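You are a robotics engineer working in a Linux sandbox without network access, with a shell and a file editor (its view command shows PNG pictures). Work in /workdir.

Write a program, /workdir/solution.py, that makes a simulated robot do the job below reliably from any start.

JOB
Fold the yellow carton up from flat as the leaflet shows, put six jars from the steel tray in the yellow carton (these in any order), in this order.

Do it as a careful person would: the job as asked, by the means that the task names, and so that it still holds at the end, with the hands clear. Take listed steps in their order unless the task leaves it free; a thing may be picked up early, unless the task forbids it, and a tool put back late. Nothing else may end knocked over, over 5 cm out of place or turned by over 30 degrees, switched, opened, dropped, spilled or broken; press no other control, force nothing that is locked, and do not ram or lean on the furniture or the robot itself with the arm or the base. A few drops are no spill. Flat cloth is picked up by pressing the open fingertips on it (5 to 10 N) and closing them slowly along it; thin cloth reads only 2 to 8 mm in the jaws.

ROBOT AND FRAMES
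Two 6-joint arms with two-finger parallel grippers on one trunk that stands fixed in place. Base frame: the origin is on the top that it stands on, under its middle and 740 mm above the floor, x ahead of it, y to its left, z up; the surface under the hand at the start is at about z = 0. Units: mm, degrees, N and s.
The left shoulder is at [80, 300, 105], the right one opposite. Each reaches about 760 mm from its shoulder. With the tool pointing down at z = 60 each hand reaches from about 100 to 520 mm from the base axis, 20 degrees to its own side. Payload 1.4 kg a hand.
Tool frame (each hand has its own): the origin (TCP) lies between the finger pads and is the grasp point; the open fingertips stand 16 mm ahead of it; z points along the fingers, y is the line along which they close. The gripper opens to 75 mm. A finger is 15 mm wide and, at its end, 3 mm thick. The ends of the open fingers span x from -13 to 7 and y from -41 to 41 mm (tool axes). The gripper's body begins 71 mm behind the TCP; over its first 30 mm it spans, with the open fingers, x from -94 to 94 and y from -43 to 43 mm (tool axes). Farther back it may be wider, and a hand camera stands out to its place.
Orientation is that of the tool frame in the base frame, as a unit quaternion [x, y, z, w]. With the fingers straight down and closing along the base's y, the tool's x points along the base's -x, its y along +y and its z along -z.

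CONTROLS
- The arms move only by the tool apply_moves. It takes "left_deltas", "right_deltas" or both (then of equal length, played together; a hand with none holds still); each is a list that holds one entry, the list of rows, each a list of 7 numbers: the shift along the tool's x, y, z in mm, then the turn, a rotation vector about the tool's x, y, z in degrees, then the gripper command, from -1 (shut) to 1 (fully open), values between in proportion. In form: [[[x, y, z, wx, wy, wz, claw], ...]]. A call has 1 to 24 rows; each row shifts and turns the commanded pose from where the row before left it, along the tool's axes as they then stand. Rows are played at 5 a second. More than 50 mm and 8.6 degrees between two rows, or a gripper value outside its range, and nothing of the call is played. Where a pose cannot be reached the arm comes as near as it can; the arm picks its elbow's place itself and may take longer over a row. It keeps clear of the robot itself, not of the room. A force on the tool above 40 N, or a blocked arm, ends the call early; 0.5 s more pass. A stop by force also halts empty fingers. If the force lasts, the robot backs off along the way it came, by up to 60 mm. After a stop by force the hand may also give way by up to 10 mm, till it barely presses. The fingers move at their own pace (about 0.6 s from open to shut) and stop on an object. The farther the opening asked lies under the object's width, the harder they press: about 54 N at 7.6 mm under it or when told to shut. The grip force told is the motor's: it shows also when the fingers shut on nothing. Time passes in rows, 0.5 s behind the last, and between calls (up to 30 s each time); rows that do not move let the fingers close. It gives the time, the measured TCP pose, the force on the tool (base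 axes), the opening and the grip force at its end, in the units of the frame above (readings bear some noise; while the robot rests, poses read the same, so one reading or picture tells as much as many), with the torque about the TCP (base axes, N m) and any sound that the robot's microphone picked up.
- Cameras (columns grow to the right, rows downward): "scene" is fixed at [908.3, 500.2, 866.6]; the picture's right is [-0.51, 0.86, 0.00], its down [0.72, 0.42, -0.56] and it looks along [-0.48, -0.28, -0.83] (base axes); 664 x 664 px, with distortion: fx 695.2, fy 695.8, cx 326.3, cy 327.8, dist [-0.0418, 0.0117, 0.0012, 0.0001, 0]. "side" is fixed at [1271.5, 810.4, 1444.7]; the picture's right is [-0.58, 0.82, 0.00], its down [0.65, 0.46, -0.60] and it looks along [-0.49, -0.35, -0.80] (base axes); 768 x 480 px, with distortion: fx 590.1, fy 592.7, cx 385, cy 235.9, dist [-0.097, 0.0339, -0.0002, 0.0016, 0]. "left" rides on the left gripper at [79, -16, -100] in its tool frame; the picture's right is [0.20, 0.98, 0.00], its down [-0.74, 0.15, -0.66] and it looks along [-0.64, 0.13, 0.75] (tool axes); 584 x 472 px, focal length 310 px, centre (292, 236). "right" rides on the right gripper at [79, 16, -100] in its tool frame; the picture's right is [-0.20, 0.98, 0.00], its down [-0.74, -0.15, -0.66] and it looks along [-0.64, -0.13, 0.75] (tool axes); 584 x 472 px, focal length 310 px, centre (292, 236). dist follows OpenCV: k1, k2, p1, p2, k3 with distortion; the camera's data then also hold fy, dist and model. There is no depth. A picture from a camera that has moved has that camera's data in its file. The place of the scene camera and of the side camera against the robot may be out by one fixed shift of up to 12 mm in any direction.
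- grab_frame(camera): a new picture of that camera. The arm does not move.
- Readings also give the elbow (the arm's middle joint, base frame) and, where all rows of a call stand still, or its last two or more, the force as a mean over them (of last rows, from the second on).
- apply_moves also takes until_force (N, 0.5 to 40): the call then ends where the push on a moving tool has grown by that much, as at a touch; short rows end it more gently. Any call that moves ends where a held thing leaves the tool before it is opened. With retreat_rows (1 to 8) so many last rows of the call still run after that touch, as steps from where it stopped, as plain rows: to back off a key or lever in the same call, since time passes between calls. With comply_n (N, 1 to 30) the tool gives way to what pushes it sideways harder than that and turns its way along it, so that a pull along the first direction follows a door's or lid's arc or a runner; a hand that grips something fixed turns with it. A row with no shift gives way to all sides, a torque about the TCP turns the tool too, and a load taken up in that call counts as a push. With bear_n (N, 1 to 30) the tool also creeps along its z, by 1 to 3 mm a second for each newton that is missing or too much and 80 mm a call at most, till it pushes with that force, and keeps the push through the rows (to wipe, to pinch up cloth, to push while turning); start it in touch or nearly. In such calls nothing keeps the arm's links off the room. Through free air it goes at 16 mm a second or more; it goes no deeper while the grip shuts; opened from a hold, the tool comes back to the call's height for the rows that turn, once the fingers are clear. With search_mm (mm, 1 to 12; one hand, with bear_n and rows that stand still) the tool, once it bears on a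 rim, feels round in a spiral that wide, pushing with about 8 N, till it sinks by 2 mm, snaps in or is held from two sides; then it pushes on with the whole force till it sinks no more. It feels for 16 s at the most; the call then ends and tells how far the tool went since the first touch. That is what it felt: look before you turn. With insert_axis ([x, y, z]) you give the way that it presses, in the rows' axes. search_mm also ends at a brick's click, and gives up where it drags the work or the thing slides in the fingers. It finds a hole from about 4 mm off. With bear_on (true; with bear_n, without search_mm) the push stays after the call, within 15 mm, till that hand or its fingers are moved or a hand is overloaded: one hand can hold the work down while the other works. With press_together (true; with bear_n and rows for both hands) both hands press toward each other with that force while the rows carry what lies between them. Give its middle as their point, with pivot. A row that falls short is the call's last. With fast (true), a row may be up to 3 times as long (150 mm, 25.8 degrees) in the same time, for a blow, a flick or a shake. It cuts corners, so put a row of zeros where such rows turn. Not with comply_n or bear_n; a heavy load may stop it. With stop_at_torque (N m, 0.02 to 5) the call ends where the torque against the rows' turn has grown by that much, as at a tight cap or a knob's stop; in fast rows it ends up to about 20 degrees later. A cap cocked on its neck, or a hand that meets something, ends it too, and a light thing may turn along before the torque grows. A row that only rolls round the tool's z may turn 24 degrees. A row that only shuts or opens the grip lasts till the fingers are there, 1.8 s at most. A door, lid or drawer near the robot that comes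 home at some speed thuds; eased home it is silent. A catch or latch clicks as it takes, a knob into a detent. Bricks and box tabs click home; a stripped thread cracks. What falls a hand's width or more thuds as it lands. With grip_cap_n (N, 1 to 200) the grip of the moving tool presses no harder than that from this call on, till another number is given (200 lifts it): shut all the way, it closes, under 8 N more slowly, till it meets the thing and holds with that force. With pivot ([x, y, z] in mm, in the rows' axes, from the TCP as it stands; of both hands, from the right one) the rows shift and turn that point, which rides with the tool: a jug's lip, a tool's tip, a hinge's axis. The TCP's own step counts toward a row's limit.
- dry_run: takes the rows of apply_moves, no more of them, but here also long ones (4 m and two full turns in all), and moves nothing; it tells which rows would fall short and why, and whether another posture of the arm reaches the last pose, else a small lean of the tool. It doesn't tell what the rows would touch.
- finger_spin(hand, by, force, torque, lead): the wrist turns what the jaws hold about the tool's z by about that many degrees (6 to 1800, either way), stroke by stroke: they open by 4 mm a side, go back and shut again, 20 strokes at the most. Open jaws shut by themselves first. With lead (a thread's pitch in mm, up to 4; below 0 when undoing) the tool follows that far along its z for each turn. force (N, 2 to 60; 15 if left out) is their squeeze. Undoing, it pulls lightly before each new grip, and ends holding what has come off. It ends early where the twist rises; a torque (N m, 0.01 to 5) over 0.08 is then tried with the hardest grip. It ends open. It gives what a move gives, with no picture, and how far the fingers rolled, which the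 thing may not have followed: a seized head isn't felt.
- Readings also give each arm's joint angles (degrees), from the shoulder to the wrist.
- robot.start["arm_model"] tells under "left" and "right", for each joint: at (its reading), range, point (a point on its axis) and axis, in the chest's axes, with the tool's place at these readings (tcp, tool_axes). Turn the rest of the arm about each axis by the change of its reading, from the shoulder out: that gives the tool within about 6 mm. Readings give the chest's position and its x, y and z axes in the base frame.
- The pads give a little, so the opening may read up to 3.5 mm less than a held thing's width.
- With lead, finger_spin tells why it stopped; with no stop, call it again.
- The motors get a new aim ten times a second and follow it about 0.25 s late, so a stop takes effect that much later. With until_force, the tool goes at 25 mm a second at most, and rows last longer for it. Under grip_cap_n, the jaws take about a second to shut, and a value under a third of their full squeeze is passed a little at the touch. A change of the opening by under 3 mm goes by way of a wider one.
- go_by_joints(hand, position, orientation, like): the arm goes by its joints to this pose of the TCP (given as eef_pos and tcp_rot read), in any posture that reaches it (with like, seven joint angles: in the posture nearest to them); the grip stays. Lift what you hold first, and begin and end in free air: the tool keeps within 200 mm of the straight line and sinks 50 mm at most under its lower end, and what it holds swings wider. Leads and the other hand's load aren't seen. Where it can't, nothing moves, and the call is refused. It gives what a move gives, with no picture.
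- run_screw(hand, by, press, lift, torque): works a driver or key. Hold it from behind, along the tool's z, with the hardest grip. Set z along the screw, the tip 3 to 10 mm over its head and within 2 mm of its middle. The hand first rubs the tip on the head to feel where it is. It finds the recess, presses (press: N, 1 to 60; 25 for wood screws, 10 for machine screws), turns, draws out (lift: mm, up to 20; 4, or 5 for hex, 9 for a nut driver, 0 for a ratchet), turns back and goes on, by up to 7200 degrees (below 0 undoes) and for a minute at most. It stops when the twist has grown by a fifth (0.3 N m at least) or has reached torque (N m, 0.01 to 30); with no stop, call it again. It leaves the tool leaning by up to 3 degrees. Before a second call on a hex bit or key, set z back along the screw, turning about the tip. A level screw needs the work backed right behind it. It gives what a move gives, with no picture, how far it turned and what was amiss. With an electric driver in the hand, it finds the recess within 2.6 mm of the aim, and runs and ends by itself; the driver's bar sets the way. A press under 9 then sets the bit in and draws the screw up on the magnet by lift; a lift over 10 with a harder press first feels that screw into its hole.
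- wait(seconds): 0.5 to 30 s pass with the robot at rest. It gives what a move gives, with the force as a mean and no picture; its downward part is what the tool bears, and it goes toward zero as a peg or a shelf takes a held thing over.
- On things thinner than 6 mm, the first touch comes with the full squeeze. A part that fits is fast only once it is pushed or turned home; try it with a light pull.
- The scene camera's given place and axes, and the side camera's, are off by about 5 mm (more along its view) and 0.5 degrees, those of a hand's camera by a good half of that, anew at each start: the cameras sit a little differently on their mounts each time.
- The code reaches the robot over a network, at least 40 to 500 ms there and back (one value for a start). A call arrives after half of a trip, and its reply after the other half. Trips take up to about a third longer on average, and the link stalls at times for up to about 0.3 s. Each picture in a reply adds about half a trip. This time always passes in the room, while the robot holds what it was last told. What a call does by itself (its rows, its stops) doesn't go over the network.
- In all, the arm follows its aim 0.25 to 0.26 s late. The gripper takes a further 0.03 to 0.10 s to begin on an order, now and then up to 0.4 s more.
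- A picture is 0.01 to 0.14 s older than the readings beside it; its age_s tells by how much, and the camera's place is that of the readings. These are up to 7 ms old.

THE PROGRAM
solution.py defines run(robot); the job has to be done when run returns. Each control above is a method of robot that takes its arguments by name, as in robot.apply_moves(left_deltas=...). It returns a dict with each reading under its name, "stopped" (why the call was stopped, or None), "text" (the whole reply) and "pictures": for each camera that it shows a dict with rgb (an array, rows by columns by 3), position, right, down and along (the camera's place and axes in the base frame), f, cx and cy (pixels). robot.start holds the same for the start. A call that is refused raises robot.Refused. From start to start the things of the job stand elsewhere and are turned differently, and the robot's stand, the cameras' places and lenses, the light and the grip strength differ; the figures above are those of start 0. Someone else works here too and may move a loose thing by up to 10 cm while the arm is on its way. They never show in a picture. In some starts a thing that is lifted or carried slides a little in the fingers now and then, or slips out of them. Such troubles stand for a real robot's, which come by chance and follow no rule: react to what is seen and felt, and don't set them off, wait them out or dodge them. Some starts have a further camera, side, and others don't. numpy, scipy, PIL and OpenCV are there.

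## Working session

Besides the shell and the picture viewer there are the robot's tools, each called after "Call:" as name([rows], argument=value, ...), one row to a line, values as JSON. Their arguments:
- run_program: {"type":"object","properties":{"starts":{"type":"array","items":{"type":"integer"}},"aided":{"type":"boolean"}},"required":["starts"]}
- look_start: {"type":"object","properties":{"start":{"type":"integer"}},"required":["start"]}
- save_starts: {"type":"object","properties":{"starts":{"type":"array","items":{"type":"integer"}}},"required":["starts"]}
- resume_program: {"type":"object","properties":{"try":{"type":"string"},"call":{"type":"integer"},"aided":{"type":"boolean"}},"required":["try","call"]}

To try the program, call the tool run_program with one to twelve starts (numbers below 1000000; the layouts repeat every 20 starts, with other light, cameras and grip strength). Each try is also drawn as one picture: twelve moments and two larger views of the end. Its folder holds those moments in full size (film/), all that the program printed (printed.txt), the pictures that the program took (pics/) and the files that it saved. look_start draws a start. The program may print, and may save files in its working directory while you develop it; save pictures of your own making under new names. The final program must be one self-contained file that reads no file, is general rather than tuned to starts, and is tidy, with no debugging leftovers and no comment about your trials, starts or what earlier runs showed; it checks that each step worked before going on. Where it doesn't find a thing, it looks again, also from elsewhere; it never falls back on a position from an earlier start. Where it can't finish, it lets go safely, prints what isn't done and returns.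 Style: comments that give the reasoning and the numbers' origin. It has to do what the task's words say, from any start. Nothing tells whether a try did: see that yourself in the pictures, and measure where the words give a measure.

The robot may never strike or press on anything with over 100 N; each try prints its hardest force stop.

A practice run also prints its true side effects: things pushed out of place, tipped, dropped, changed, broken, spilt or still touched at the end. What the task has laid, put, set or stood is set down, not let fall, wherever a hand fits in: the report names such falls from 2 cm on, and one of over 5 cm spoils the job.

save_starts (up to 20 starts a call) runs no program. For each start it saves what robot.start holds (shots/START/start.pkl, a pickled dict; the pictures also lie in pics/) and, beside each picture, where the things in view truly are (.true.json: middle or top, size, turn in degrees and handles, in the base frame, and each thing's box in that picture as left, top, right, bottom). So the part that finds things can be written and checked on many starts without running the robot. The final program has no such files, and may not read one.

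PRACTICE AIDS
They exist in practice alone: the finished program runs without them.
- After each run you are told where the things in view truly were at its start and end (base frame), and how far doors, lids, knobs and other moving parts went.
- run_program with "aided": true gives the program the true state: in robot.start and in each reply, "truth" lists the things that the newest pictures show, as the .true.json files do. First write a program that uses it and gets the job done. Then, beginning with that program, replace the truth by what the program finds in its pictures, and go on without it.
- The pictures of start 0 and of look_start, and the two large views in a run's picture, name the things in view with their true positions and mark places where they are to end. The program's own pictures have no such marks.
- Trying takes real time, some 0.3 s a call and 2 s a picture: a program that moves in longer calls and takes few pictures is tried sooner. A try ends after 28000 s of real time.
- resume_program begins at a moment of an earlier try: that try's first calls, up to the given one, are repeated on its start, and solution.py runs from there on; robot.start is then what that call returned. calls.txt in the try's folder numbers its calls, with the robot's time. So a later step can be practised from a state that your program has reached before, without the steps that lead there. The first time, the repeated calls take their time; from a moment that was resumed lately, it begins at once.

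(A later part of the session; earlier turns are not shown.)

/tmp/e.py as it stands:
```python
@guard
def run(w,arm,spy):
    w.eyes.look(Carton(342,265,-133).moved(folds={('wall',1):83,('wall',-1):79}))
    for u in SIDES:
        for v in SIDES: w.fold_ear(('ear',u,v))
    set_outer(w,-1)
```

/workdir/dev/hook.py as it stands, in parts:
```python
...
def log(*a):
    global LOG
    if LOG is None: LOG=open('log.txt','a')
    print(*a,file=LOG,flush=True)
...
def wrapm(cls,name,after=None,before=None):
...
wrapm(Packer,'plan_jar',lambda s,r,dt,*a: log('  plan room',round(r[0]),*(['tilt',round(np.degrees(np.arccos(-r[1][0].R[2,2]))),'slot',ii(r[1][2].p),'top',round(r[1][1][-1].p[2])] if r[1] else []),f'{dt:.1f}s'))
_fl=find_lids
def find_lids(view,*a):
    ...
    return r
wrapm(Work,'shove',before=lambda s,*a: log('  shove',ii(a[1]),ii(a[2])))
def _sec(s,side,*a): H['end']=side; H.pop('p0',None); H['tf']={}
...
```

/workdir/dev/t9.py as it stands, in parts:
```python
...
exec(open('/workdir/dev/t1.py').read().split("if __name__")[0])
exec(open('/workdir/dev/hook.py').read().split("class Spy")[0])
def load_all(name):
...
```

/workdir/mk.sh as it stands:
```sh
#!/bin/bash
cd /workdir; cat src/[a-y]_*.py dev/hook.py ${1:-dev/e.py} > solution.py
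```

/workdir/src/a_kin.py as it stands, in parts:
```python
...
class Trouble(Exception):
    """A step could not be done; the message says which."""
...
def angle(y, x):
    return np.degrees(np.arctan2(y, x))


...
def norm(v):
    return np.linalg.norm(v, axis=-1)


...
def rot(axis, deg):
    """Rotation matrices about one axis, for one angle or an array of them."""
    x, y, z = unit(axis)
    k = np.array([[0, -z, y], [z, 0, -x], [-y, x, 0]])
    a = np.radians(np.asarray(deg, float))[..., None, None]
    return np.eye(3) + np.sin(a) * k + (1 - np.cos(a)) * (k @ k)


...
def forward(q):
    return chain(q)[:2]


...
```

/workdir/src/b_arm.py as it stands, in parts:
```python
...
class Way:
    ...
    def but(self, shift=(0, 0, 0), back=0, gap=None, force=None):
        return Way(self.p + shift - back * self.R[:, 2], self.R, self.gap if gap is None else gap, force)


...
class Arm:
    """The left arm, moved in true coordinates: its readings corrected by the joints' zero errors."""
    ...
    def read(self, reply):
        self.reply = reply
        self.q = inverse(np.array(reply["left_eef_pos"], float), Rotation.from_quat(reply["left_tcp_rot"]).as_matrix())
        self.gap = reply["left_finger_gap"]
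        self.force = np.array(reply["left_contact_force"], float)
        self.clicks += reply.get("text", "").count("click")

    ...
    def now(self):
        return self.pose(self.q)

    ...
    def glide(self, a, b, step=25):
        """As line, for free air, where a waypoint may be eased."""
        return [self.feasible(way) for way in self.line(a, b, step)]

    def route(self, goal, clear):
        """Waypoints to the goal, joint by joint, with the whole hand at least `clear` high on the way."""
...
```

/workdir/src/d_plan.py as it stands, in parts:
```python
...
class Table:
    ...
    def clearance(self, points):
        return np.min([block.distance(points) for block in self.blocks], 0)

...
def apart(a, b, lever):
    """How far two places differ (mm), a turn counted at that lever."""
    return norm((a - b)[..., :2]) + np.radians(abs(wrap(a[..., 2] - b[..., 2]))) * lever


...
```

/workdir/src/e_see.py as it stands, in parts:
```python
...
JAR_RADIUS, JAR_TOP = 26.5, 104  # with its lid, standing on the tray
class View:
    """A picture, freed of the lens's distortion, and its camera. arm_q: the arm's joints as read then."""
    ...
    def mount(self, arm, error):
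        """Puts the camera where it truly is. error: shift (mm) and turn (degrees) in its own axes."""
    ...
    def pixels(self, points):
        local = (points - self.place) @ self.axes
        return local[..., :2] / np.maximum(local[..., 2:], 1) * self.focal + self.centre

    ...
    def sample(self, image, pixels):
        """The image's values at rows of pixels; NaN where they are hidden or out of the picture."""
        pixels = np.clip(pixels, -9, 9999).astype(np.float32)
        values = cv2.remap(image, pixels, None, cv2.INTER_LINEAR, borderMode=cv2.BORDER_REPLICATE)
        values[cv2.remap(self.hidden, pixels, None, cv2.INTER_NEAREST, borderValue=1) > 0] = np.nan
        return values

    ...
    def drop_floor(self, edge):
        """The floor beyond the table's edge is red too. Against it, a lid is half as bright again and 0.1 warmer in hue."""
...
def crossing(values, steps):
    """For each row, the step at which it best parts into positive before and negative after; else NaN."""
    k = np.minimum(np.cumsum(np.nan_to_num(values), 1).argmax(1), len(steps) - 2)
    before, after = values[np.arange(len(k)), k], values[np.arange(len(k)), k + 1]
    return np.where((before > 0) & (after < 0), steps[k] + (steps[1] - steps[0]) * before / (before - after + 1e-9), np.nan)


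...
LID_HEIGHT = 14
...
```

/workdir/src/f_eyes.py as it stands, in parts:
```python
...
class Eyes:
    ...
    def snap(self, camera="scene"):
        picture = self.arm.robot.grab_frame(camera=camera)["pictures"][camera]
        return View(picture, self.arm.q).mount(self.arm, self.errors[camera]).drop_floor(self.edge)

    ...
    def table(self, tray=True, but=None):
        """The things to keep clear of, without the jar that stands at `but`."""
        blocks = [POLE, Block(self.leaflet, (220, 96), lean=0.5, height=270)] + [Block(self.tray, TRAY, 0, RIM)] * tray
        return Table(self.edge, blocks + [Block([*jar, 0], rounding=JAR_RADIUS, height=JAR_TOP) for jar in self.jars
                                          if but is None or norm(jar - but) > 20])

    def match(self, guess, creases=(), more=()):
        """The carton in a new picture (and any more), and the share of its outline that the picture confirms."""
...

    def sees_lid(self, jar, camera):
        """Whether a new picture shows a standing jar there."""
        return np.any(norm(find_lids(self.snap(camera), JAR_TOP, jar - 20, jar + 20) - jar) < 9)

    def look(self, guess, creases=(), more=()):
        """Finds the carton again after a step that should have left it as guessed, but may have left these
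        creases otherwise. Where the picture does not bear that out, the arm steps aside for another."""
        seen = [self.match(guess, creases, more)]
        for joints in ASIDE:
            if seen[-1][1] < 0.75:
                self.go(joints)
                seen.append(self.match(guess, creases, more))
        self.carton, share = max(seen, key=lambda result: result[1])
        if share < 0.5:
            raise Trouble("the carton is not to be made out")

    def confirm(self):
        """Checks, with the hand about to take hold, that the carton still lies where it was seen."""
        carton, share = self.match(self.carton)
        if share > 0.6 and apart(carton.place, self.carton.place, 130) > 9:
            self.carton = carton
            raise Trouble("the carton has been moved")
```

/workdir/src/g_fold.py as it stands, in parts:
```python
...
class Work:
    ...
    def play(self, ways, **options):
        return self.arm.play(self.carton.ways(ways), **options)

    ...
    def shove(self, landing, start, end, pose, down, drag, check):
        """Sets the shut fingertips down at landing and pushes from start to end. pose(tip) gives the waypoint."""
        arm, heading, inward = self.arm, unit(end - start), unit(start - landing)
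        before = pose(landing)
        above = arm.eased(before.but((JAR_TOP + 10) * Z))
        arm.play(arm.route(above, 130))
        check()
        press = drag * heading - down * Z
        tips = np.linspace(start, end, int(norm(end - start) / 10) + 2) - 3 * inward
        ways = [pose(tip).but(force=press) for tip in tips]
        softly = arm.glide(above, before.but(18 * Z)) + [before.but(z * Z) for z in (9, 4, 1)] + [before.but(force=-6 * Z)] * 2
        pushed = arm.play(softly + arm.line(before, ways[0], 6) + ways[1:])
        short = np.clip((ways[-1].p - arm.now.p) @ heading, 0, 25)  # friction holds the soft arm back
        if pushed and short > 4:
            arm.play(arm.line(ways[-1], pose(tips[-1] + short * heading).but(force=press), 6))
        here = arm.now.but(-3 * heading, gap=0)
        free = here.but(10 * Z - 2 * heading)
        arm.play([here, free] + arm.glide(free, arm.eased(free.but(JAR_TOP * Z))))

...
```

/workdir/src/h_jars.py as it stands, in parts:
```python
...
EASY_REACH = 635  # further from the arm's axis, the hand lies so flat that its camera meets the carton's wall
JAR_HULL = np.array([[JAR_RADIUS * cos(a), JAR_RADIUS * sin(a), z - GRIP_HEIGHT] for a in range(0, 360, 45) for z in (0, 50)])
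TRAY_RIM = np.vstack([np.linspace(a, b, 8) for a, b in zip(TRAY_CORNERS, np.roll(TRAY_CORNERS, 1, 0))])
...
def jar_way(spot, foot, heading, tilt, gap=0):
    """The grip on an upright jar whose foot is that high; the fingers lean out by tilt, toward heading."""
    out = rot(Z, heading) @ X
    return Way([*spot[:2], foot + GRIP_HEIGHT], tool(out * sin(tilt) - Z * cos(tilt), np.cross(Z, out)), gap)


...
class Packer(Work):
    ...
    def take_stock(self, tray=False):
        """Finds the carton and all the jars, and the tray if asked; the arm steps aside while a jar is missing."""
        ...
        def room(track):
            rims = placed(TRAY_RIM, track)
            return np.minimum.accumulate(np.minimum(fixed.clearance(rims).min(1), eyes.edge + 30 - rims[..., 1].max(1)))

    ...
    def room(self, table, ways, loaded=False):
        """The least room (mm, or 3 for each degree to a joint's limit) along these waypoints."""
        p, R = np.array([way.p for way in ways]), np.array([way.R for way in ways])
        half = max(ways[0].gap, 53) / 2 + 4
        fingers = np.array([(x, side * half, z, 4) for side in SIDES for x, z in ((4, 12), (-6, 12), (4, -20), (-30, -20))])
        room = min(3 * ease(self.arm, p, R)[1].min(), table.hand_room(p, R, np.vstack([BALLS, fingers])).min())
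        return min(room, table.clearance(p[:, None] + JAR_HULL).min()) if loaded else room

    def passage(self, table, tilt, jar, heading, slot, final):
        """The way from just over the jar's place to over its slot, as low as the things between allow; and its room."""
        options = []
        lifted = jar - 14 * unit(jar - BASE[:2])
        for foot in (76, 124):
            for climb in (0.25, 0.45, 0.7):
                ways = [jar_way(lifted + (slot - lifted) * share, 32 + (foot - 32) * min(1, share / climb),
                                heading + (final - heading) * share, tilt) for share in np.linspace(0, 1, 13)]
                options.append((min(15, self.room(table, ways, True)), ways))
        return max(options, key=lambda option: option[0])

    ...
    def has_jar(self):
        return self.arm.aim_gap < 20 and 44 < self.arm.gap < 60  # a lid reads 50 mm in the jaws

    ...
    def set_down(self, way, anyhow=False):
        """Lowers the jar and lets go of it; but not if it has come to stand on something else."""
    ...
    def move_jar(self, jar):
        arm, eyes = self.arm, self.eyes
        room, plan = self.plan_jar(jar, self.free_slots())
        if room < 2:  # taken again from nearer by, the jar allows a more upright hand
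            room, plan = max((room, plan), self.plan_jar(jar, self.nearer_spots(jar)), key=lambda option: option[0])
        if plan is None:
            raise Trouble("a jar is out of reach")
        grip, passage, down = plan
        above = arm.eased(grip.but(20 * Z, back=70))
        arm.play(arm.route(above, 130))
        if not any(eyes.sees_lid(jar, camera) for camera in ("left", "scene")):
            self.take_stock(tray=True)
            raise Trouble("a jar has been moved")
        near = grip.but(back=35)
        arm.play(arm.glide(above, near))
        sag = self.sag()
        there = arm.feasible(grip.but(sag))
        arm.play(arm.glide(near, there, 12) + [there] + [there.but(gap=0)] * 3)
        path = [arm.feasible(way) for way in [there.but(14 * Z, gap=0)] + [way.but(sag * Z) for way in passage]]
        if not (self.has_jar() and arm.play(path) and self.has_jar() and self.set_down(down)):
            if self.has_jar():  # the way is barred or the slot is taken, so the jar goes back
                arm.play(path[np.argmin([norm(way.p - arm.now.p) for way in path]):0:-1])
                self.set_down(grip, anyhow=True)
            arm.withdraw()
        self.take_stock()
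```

```bash
cd /workdir && cat > dev/t19.py <<'EOF'
# hand views before a grip
import os,glob,sys; os.environ['OPENBLAS_NUM_THREADS']='1'
import pickle
for f in sorted(glob.glob('/workdir/src/[a-y]_*.py')): exec(compile(open(f).read(),f,'exec'))
np.set_printoptions(precision=0,suppress=True,linewidth=200)
class R: start=pickle.load(open('/workdir/shots/6/start.pkl','rb'))
def load_all(name):
    L=[]
    with open(name,'rb') as fh:
        try:
            while 1: L.append(pickle.load(fh))
        except EOFError: return L
def view_of(s):
    arm=Arm(R()); arm.zero,arm.shift,arm.q=s['zero'],s['shift'],s['q']; p=dict(s['pic']); p['rgb']=cv2.imdecode(p['rgb'],1)[:,:,::-1]
    return arm,View(p,s['q']).mount(arm,s['eyes']['errors'][s['cam']]).drop_floor(s['eyes']['edge'])
def grips(runs):
    for d in sorted(sum([glob.glob(f'/workdir/runs/{r}*') for r in runs],[])):
        for s in load_all(d+'/shots.pkl'):
            if s['cam']=='left' and s['home'] is not None:
                arm,v=view_of(s); J=s['eyes']['jars']; w=arm.now; yield d,s,arm,v,J[norm(J-(w.p+70*w.R[:,2])[:2]).argmin()]
if __name__=='__main__':
    ims=[]
    for d,s,arm,v,jar in grips(sys.argv[1:]):
        im=v.rgb.clip(0,255).astype('u1').copy()
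        for z in (JAR_TOP,JAR_TOP-LID_HEIGHT):
            for p in v.pixels(np.r_[jar,z]+JAR_RADIUS*(rot(Z,np.arange(0,360,15))@X)): cv2.circle(im,tuple(np.round(p).astype(int).tolist()),1,(0,255,0),-1)
        ims.append(im[40:300,140:440])
    ims=ims[:8]; cv2.imwrite('/workdir/v/a.png',np.vstack([np.hstack(ims[:4]),np.hstack(ims[4:8])])[:,:,::-1])
EOF
python3 dev/t19.py 033_start62
```

```text
(no output)
```

View /workdir/v/a.png

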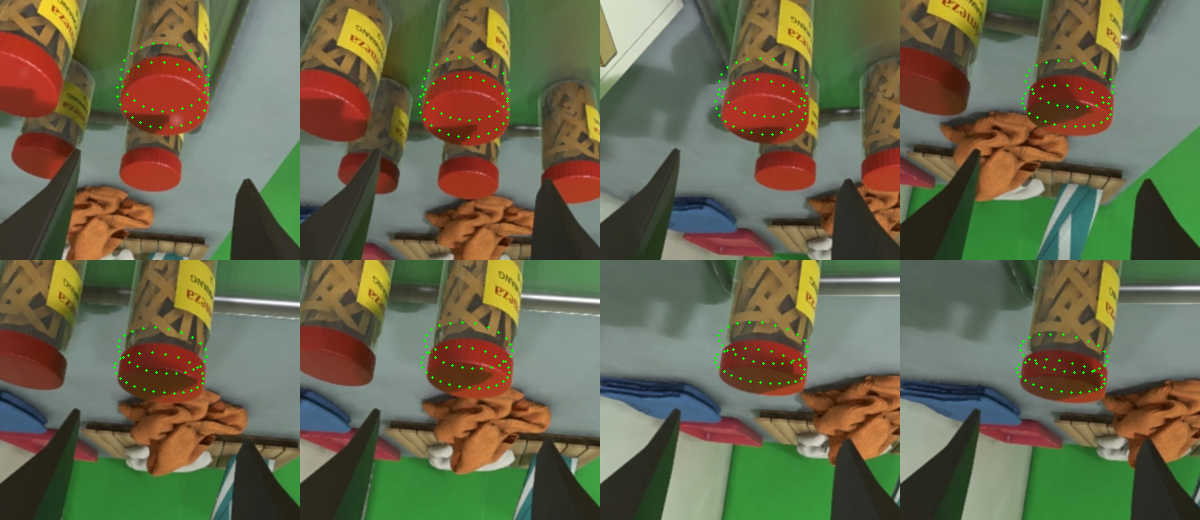

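```bash
cd /workdir && cat > dev/t20.py <<'EOF'
exec(open('/workdir/dev/t19.py').read().split("if __name__")[0])
o={}
for d,s,arm,view,jar in grips(sys.argv[1:]):
    heights=np.arange(JAR_TOP+10,JAR_TOP-40,-2.)
    facing=angle(*(view.place[:2]-jar)[::-1])+np.arange(-60,61,10)
    band=np.r_[jar,0]+JAR_RADIUS*rot(Z,facing)@X+heights[:,None,None]*Z
    red=np.nan_to_num(view.sample(view.lid,view.pixels(band))).mean(1)
    o.setdefault(d[-7:],[]).append(f'{crossing(red[None],heights)[0]:.0f}/{red.max():.1f}')
for k,v in o.items(): print(k,*v[:9])
EOF
python3 dev/t20.py 033
```

```text
start25 96/0.7 96/1.0 96/1.0 95/0.9 95/1.0 95/0.8
start30 97/0.7 99/0.7 99/0.7 97/0.7 97/0.8 97/0.7
start31 100/0.8 99/0.8 97/0.8 97/1.0 97/1.0 97/0.9
start32 98/0.8 69/0.8 93/0.8 99/0.8 96/0.8 96/0.8
start39 95/0.9 98/0.9 98/0.7 98/0.8 98/0.9 98/0.8
start40 95/0.8 95/0.8 96/1.0 94/0.9 95/1.0 97/0.9
start46 98/0.7 96/0.8 97/0.9 95/0.7 95/1.0 97/0.7
start57 102/0.6 101/0.7 101/0.8 101/0.7 100/0.8 101/0.6
start62 99/0.8 99/0.8 99/0.7 98/0.8 98/0.8 98/0.8 99/0.8 98/0.8 98/0.8
start67 103/0.8 89/1.0 nan/1.0 98/0.8 99/0.9 100/0.8 80/1.0
```

```bash
cd /workdir && python3 - <<'EOF'
import sys; sys.argv=['x']
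exec(open('/workdir/dev/t19.py').read().split("if __name__")[0])
G=list(grips(['033_start67'])); G=[G[1],G[2],G[6]]+[list(grips(['033_start32']))[1]]; ims=[]
for d,s,arm,v,jar in G:
    im=v.rgb.clip(0,255).astype('u1').copy(); im2=np.dstack([((v.lid+1)*127).astype('u1')]*3)
    for z in (JAR_TOP,JAR_TOP-LID_HEIGHT):
        for p in v.pixels(np.r_[jar,z]+JAR_RADIUS*(rot(Z,np.arange(0,360,15))@X)): cv2.circle(im,tuple(np.round(p).astype(int).tolist()),1,(0,255,0),-1)
    ims.append(np.vstack([im[20:240,150:430],im2[20:240,150:430]]))
cv2.imwrite('/workdir/v/a.png',np.hstack(ims)[:,:,::-1])
EOF
```

```text
(no output)
```

View /workdir/v/a.png

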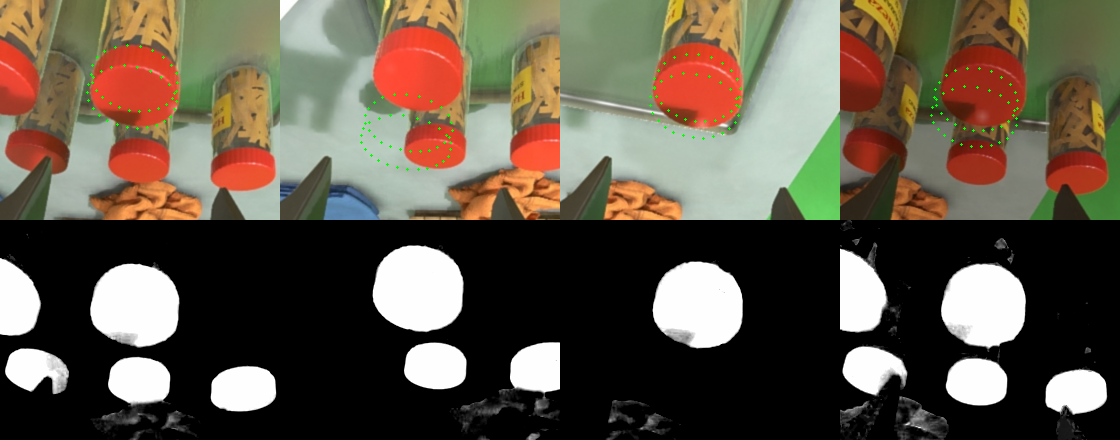

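```bash
cd /workdir && ./F 67 178 190 110 | grep -v see; python3 - <<'EOF'
import sys; sys.argv=['x']
exec(open('/workdir/dev/t19.py').read().split("if __name__")[0])
G=list(grips(['033_start67']))
for d,s,arm,v,jar in G:
    p,R_=forward(s['q']); print(s['n'],jar,R_.T@(v.given[0]-p),s['pic'].get('age_s'),arm.now.p)
EOF
```

```text
 tray [617,141,85] packed 1
>> move_jar [573,145] @178 cpu60
 plan room 9 tilt 25 slot [291,218,87] top 160 0.1s
179 451s move_jar [543,159,176] e[-2,5,5] f[-5,2,-1] g74.5 [319,221,-89]
 handlid [-2,2]
181 454s move_jar [559,153,122] e[0,4,2] f[8,-3,3] g74.5 [319,221,-89]
182 456s move_jar [575,143,88] e[2,2,2] f[1,0,2] g49.6 [319,221,-89]
183 460s move_jar [291,217,154] e[0,-1,-4] f[2,0,0] g49.6 [260,225,-99]
184 462s set_down [281,221,83] e[-2,0,1] f[0,0,3] g49.6 [260,225,-99]
185 464s set_down [263,228,158] e[1,0,-1] f[0,0,-1] g65.8 [260,225,-99]
 tray [617,141,85] packed 2
>> move_jar [563,59] @186 cpu61
 plan room 10 tilt 30 slot [219,153,87] top 160 0.2s
187 468s move_jar [530,78,163] e[-2,4,-6] f[-6,4,-3] g74.9 [260,225,-99]
 handlid
190 470s move_jar [548,71,123] e[1,4,5] f[-5,2,-1] g74.9 [260,225,-99]
171 [584. 234.] [ 78. -16. -99.] 0.047 [555. 238. 169.]
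180 [573. 145.] [  76.  -17. -100.] 0.019 [543. 159. 176.]
188 [563.  59.] [ 79. -16. -93.] 0.029 [530.  78. 163.]
197 [670. 225.] [ 78. -17. -98.] 0.03 [619. 229. 157.]
208 [660. 137.] [ 78. -16. -99.] 0.032 [610. 151. 155.]
219 [650.  50.] [ 79. -17. -98.] 0.036 [602.  72. 154.]
230 [578. 230.] [  77.  -16. -100.] 0.035 [549. 236. 173.]
```

```bash
cd /workdir && grep -E "plan room|see|set_down|move_jar \[" runs/033_start67/log.txt | sed -n '/slot/,$p' | sed -E 's/ [weoti][+-]+[0-9]+//g' | cut -c1-210 | head -22; python3 - <<'EOF'
import cv2,numpy as np,glob
fs=sorted(glob.glob('/workdir/runs/033_start67/pics/*scene.png')); fs=[f for f in fs if 176<=int(f.split('/')[-1][:3])<=190]; print(fs)
cv2.imwrite('/workdir/v/a.png',np.hstack([cv2.imread(f)[60:600,60:600] for f in fs[:2]]))
EOF
```

```text
  plan room 10 tilt 25 slot [290,296,87] top 160 0.1s
170 434s move_jar [555,238,169] e[0,0,-3] f[11,-2,5] g74.6 | [319,221,-89]
173 437s move_jar [570,237,120] e[0,1,1] f[10,-2,3] g74.6 | [319,221,-89]
174 439s move_jar [584,234,87] e[0,1,-1] f[0,0,0] g49.7 | [319,221,-89]
175 443s move_jar [292,295,157] e[1,0,-2] f[4,-2,2] g49.7 | [319,221,-89]
176 445s set_down [280,296,81] e[-1,-1,-1] f[2,0,1] g49.7 | [319,221,-89]
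177 448s set_down [260,296,154] e[0,0,-3] f[2,0,0] g65.6 | [319,221,-89]
  178 see [333,218,-89]  sh0.99 j6 moved[-1,0,0] 0.5s err[1,0,0]  jars [670,225][2,0] [660,137][1,1] [650,50][0,0] [573,145][0,0] [563,59][-1,1] [282,298][1,2]
>> move_jar [573,145] @178 cpu60
  plan room 9 tilt 25 slot [291,218,87] top 160 0.1s
179 451s move_jar [543,159,176] e[-2,5,5] f[-5,2,-1] g74.5 | [319,221,-89]
181 454s move_jar [559,153,122] e[0,4,2] f[8,-3,3] g74.5 | [319,221,-89]
182 456s move_jar [575,143,88] e[2,2,2] f[1,0,2] g49.6 | [319,221,-89]
183 460s move_jar [291,217,154] e[0,-1,-4] f[2,0,0] g49.6 | [260,225,-99]
184 462s set_down [281,221,83] e[-2,0,1] f[0,0,3] g49.6 | [260,225,-99]
185 464s set_down [263,228,158] e[1,0,-1] f[0,0,-1] g65.8 | [260,225,-99]
  186 see [273,223,-99]  sh1.00 j6 moved[-60,5,-10] 0.4s err[0,1,0]  jars [670,225][1,0] [660,137][1,1] [650,50][0,0] [563,59][-1,1] [284,224][2,3] [238,309][0,3]
>> move_jar [563,59] @186 cpu61
  plan room 10 tilt 30 slot [219,153,87] top 160 0.2s
187 468s move_jar [530,78,163] e[-2,4,-6] f[-6,4,-3] g74.9 | [260,225,-99]
190 470s move_jar [548,71,123] e[1,4,5] f[-5,2,-1] g74.9 | [260,225,-99]
191 473s move_jar [562,58,82] e[0,3,-1] f[-1,0,1] g49.4 | [260,225,-99]
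['/workdir/runs/033_start67/pics/180_scene.png', '/workdir/runs/033_start67/pics/181_scene.png', '/workdir/runs/033_start67/pics/183_scene.png', '/workdir/runs/033_start67/pics/188_scene.png']
```

View /workdir/v/a.png

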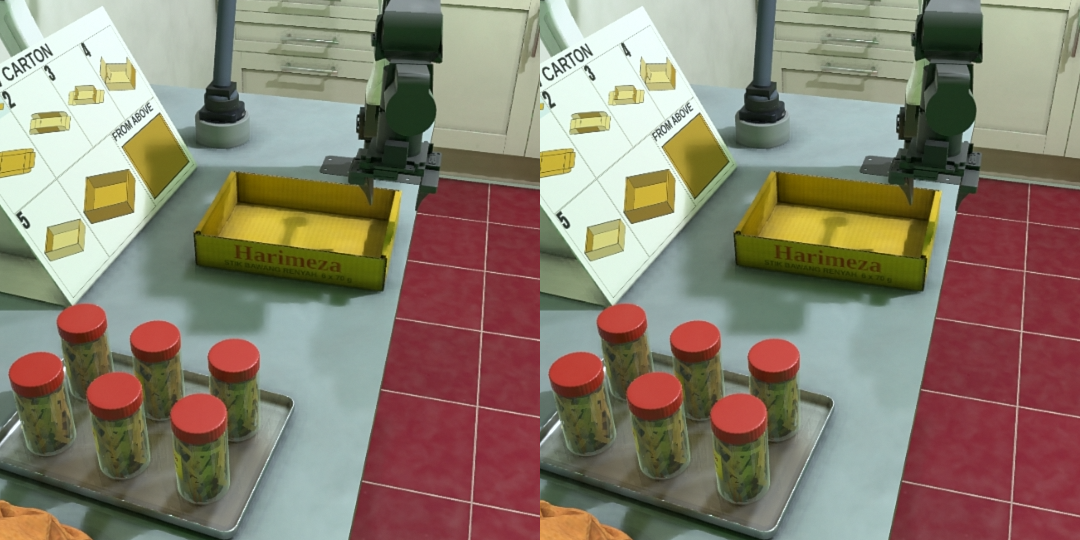

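```bash
cd /workdir && python3 - <<'EOF'
p='src/h_jars.py'; s=open(p).read()
s=s.replace('''        return min(room, table.clearance(p[:, None] + JAR_HULL).min()) if loaded else room
''','''        return min(room, table.clearance(p[:, None] + JAR_HULL - SAG * Z).min()) if loaded else room
''')
s=s.replace('''JAR_HULL =''','''SAG = 14  # a rising, loaded hand may truly be this much lower than its aim
JAR_HULL =''',1)
s=s.replace('''        for foot in (76, 124):
            for climb in (0.25, 0.45, 0.7):
                ways = [jar_way(lifted + (slot - lifted) * share, 32 + (foot - 32) * min(1, share / climb),
                                heading + (final - heading) * share, tilt) for share in np.linspace(0, 1, 13)]
                options.append((min(15, self.room(table, ways, True)), ways))
''','''        for (foot, last), climb in itertools.product(((92, 76), (80, 76), (136, 124), (124, 124)), (0.25, 0.45, 0.7)):
            ways = [jar_way(lifted + (slot - lifted) * share, np.interp(share, (0, climb, 0.8, 1), (40, foot, foot, last)),
                            heading + (final - heading) * share, tilt) for share in np.linspace(0, 1, 13)]
            options.append((min(15, self.room(table, ways, True)), ways))
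''')
s=s.replace('''        arm.play(arm.route(above, 130))
        if not any(eyes.sees_lid(jar, camera) for camera in ("left", "scene")):
            self.take_stock(tray=True)
            raise Trouble("a jar has been moved")
''','''        arm.play(arm.route(above, 130) + [above] * 2)
        if not eyes.sees_lid(jar):
            self.take_stock(tray=True)
            if not np.any(norm(eyes.jars - jar) < 6):
                raise Trouble("a jar has been moved")
            arm.play(arm.route(above, 130))
''')
s=s.replace('''        if not (self.has_jar() and arm.play(path) and self.has_jar() and self.set_down(down)):
            if self.has_jar():  # the way is barred or the slot is taken, so the jar goes back
''','''        if not (self.has_jar() and arm.play(path) and self.has_jar() and eyes.in_place() and self.set_down(down)):
            if self.has_jar():  # the way is barred, the carton moved or the slot taken, so the jar goes back
''')
open(p,'w').write(s)
p='src/f_eyes.py'; s=open(p).read()
a=s.index('    def sees_lid'); b=s.index('    def look(self, guess,')
s=s[:a]+'''    def sees_lid(self, jar):
        """Whether the hand's camera shows a standing jar there. It goes by the lid's side; the glossy top mirrors the hand."""
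        view, heights = self.snap("left"), np.arange(JAR_TOP + 10, JAR_TOP - 40, -2.)
        facing = rot(Z, angle(*(view.place[:2] - jar)[::-1]) + np.arange(-55, 56, 10)) @ X
        side = np.r_[jar, 0] + JAR_RADIUS * facing + heights[:, None, None] * Z
        red = np.nan_to_num(view.sample(view.lid, view.pixels(side))).mean(1)
        # Far out the arm sags more than it reads, so the lid's lower rim seems some 6 mm higher.
        return red.max() > 0.55 and abs(crossing(red[None], heights)[0] - (JAR_TOP - LID_HEIGHT + 6)) < 11

'''+s[b:]
a=s.index('    def confirm')
s=s[:a]+'''    def in_place(self):
        """Whether the carton still lies where it was seen."""
        carton, share = self.match(self.carton)
        moved = share > 0.6 and apart(carton.place, self.carton.place, 130) > 9
        if moved:
            self.carton = carton
        return not moved

    def confirm(self):
        if not self.in_place():
            raise Trouble("the carton has been moved")

'''
open(p,'w').write(s)
p='src/g_fold.py'; s=open(p).read()
s=s.replace('''        softly = arm.glide(above, before.but(18 * Z)) + [before.but(z * Z) for z in (9, 4, 1)] + [before.but(force=-6 * Z)] * 2
''','''        softly = (arm.glide(above, before.but(24 * Z)) + [before.but(z * Z) for z in (15, 9, 4, 0)] +
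                  [before.but(force=-force * Z) for force in range(1, 6)])  # till the joints' friction is overcome
''')
open(p,'w').write(s)
p='dev/hook.py'; s=open(p).read()
a=s.index('_fl=find_lids'); b=s.index("wrapm(Work,'shove'")
s=s[:a]+"wrapm(Eyes,'sees_lid',lambda s,r,dt,*a: r or log('  TROUBLE lid unseen'))\nwrapm(Eyes,'in_place',lambda s,r,dt,*a: r or log('  TROUBLE in_place shifted'))\n"+s[b:]
open(p,'w').write(s)
EOF
sed -n 1,200p dev/mock.py | cut -c1-220
```

```text
# kinematic mock: perfect eyes, things do as planned
import sys,os,pickle,json
os.environ['OPENBLAS_NUM_THREADS']='1'
import numpy as np,cv2
from scipy.spatial.transform import Rotation as Rot
src=open('/workdir/solution.py').read()
for st in eval('np.r_['+sys.argv[1]+']'):
    os.makedirs(f'/tmp/mock/{st}',exist_ok=True); os.chdir(f'/tmp/mock/{st}'); os.system('rm -f *')
    G={}; exec(compile(src,'/workdir/solution.py','exec'),G); G['dump']=lambda *a:0; t0=G['time'].process_time()
    d=pickle.load(open(f'/workdir/shots/{st}/start.pkl','rb')); T=sum([json.load(open(f'/workdir/shots/{st}/pics/000_{c}.true.json'))['things'] for c in ('scene','side')],[])
    E=G['Eyes']; H=G['H']; rng=np.random.default_rng(st+100*int(os.environ.get('SEED',0))); noise=float(os.environ.get('NOISE',0))
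    class W: pass
    w=W(); w.carton=G['Carton'](*G['truth_of'](T)[0]); l=[t for t in T if t['name']=='leaflet'][0]; w.leaflet=np.r_[l['centre'][:2],G['wrap'](l['yaw']-180)]
    w.jars=np.unique([t['centre'][:2] for t in T if t['name']=='jar'],axis=0); c,size,a=cv2.minAreaRect(w.jars.astype('f4')); w.tray=np.r_[c,(a+90*(size[0]<size[1]))%180]
    placed=G['placed']; m0=E.match; sh0=G['Work'].shove; ps0=G['plan_shove']
    def plan_shove(place,spots,gy,*a):
        o=ps0(place,spots,gy,*a); w.next=o[0][-1] if gy<100 else None; return o
    def shove(s,*a):
        sh0(s,*a)
        if w.next is not None:
            on=G['Block'](w.tray,G['TRAY']).distance(np.c_[w.jars,[0]*6])<0; new=w.next+noise*rng.normal(size=3)*[1,1,.6]
            w.jars[on]=placed(np.c_[w.jars[on]-w.tray[:2],[0]*on.sum()]@G['rot']([0,0,1],w.tray[2]),new[None])[0,:,:2]; w.tray=new
    G['Work'].shove=shove; G['plan_shove']=plan_shove
    def match(e,guess,creases=(),more=()):
        if guess is not getattr(w,'guess',0) and guess is not e.carton:
            w.carton=w.carton.moved(None if np.allclose(guess.place,e.carton.place) else guess.place+noise*rng.normal(size=3)*[1,1,.6],{k:guess.folds[k] for k in creases})
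        w.guess=guess
        return m0(e,guess,creases,more)
    E.match=match; G['Work'].holds=lambda s: not (sys._getframe(1).f_code.co_name=='roll_end' and 'ways' in sys._getframe(1).f_locals)
    def render(cam,r):
        p=dict(d['pictures'][cam])
        if cam=='scene': p['dist']=[0]*5
        else:
            R0=Rot.from_quat(d['left_tcp_rot']).as_matrix(); M=r.R@R0.T; p['position']=r.p+M@(np.array(p['position'])-d['left_eef_pos'])
            for k in('right','down','along'): p[k]=M@p[k]
        v=G['View'](p,None); h,wd=p['rgb'].shape[:2]; px=np.stack(np.meshgrid(np.arange(wd),np.arange(h)),-1); g=v.ground(px)
        im=np.where((g[...,1]<376)[...,None],np.uint8([110,120,120]),np.uint8([120,40,50])).astype('u1').copy()
        def poly(P,col,line=0):
            P=np.vstack([np.linspace(a,b,12) for a,b in zip(P,np.roll(P,-1,0))]); P=P[(P-v.place)@v.axes[:,2]>30]
            if len(P)>2:
                o=[np.round(v.pixels(P)*16).astype('i4')]; cv2.polylines(im,o,True,col,2,8,4) if line else cv2.fillPoly(im,o,col,8,4)
        poly(placed([[-210,96,0],[210,96,0],[210,-57,265],[-210,-57,265]],w.leaflet[None])[0],(220,220,200)); poly(placed(G['TRAY_CORNERS']+[0,0,3],w.tray[None])[0],(50,50,50),1)
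        for c,n in zip(*G['faces'](w.carton)): poly(c,tuple(map(int,np.array([220,170,30])*(0.6+0.3*abs(n[2])))))
        for j in w.jars:
            for z in (90,94,98,101,104): poly(np.array([[j[0]+26.5*np.cos(a),j[1]+26.5*np.sin(a),z] for a in np.arange(0,6.28,.3)]),(180,40,35))
        p['rgb']=im; return p
    class R:
        start=d
        def __init__(s): s.p=np.array(d['left_eef_pos']); s.R=Rot.from_quat(d['left_tcp_rot']).as_matrix(); s.o=dict(d); s.o['text']=''; s.o['stopped']=None; s.held=None
        def apply_moves(s,left_deltas,**k):
            e=w
            for r in left_deltas[0]:
                if np.linalg.norm(r[:3])>50 or np.linalg.norm(r[3:6])>8.6: raise RuntimeError(f'row too long {np.round(r,1)}')
                s.p=s.p+s.R@r[:3]; s.R=s.R@G['from_rotvec'](r[3:6]); dist=np.linalg.norm(e.jars-s.p[:2],axis=1)
                if s.held is not None: e.jars=e.jars.copy(); e.jars[s.held]=s.p[:2]
                if r[6]>0: s.held=None
                elif s.held is None and dist.min()<5 and 80<s.p[2]<100: s.held=dist.argmin()
            s.o=dict(s.o); s.o.update({'text':'heard: click' if k.get('grip_cap_n')==10 else '','left_eef_pos':s.p+[0,0,max(0,19-s.p[2]) if s.o['clock']<8 else 0],'left_tcp_rot':Rot.from_matrix(s.R).as_quat(),'left_finge
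        def grab_frame(s,camera): return dict(s.o,pictures={camera:render(camera,s)})
        def wait(s,seconds): s.o['clock']+=seconds; return s.o
    r=R(); G['run'](r)
    t=open('log.txt').read(); L=t.split('\n')
    ab={'push':'P','carry':'C','raise_wall':'w','fold_ear':'e','lift_end':'l','lock_end':'k','draw_tray':'T','return_tray':'R'}
    print(st,f"{r.o['clock']:.0f}s cpu{G['time'].process_time()-t0:.0f}",''.join(ab.get(l.split()[1],'') if l.startswith('>>') else ' '+l.split()[2] if 'plan tilt' in l else '!' if 'TROUBLE' in l else '' for l in L),t[t.
```

```bash
cd /workdir && sed -i "s/' '+l.split()\[2\] if 'plan tilt' in l/' '+'\/'.join(l.split()[2:5:2]) if 'plan room' in l/" dev/mock.py && ./mk.sh && (NOISE=4 python3 dev/mock.py 2,7,11 & NOISE=4 python3 dev/mock.py 5,9,14; wait) 2>&1 | tail -12 | cut -c1-250
```

```text
2 438s cpu74 wPwCeeCeelClCkCkCCT 10/20 10/25 10/30 10/35 10/40 2/50R ok
5 430s cpu74 wPPwCeeCeelClCkCkCT 10/25 10/25 10/30 10/45 10/45 5/50R ok
7 426s cpu69 wPwCeeCeelClCkCkCT 10/20 10/25 10/30 10/35 10/40 4/50R ok
9 439s cpu70 wPwCeeCeelClCkCkCCT 10/20 10/25 10/30 10/40 10/40 3/50R ok
14 451s cpu101 wPwCeeeCelClCkCkCCT 10/20 10/20 10/30 10/35 10/40 10/45RR ok
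11 455s cpu101 wPPwCeeCeelClCkCkCCT 9/15 10/15 10/25 10/25 10/45 10/45RR ok
```

```bash
cd /workdir && sed -i 's/        if room < 2:  # taken again/        if room < 6:  # taken again/' src/h_jars.py && ./mk.sh
```

```text
(no output)
```

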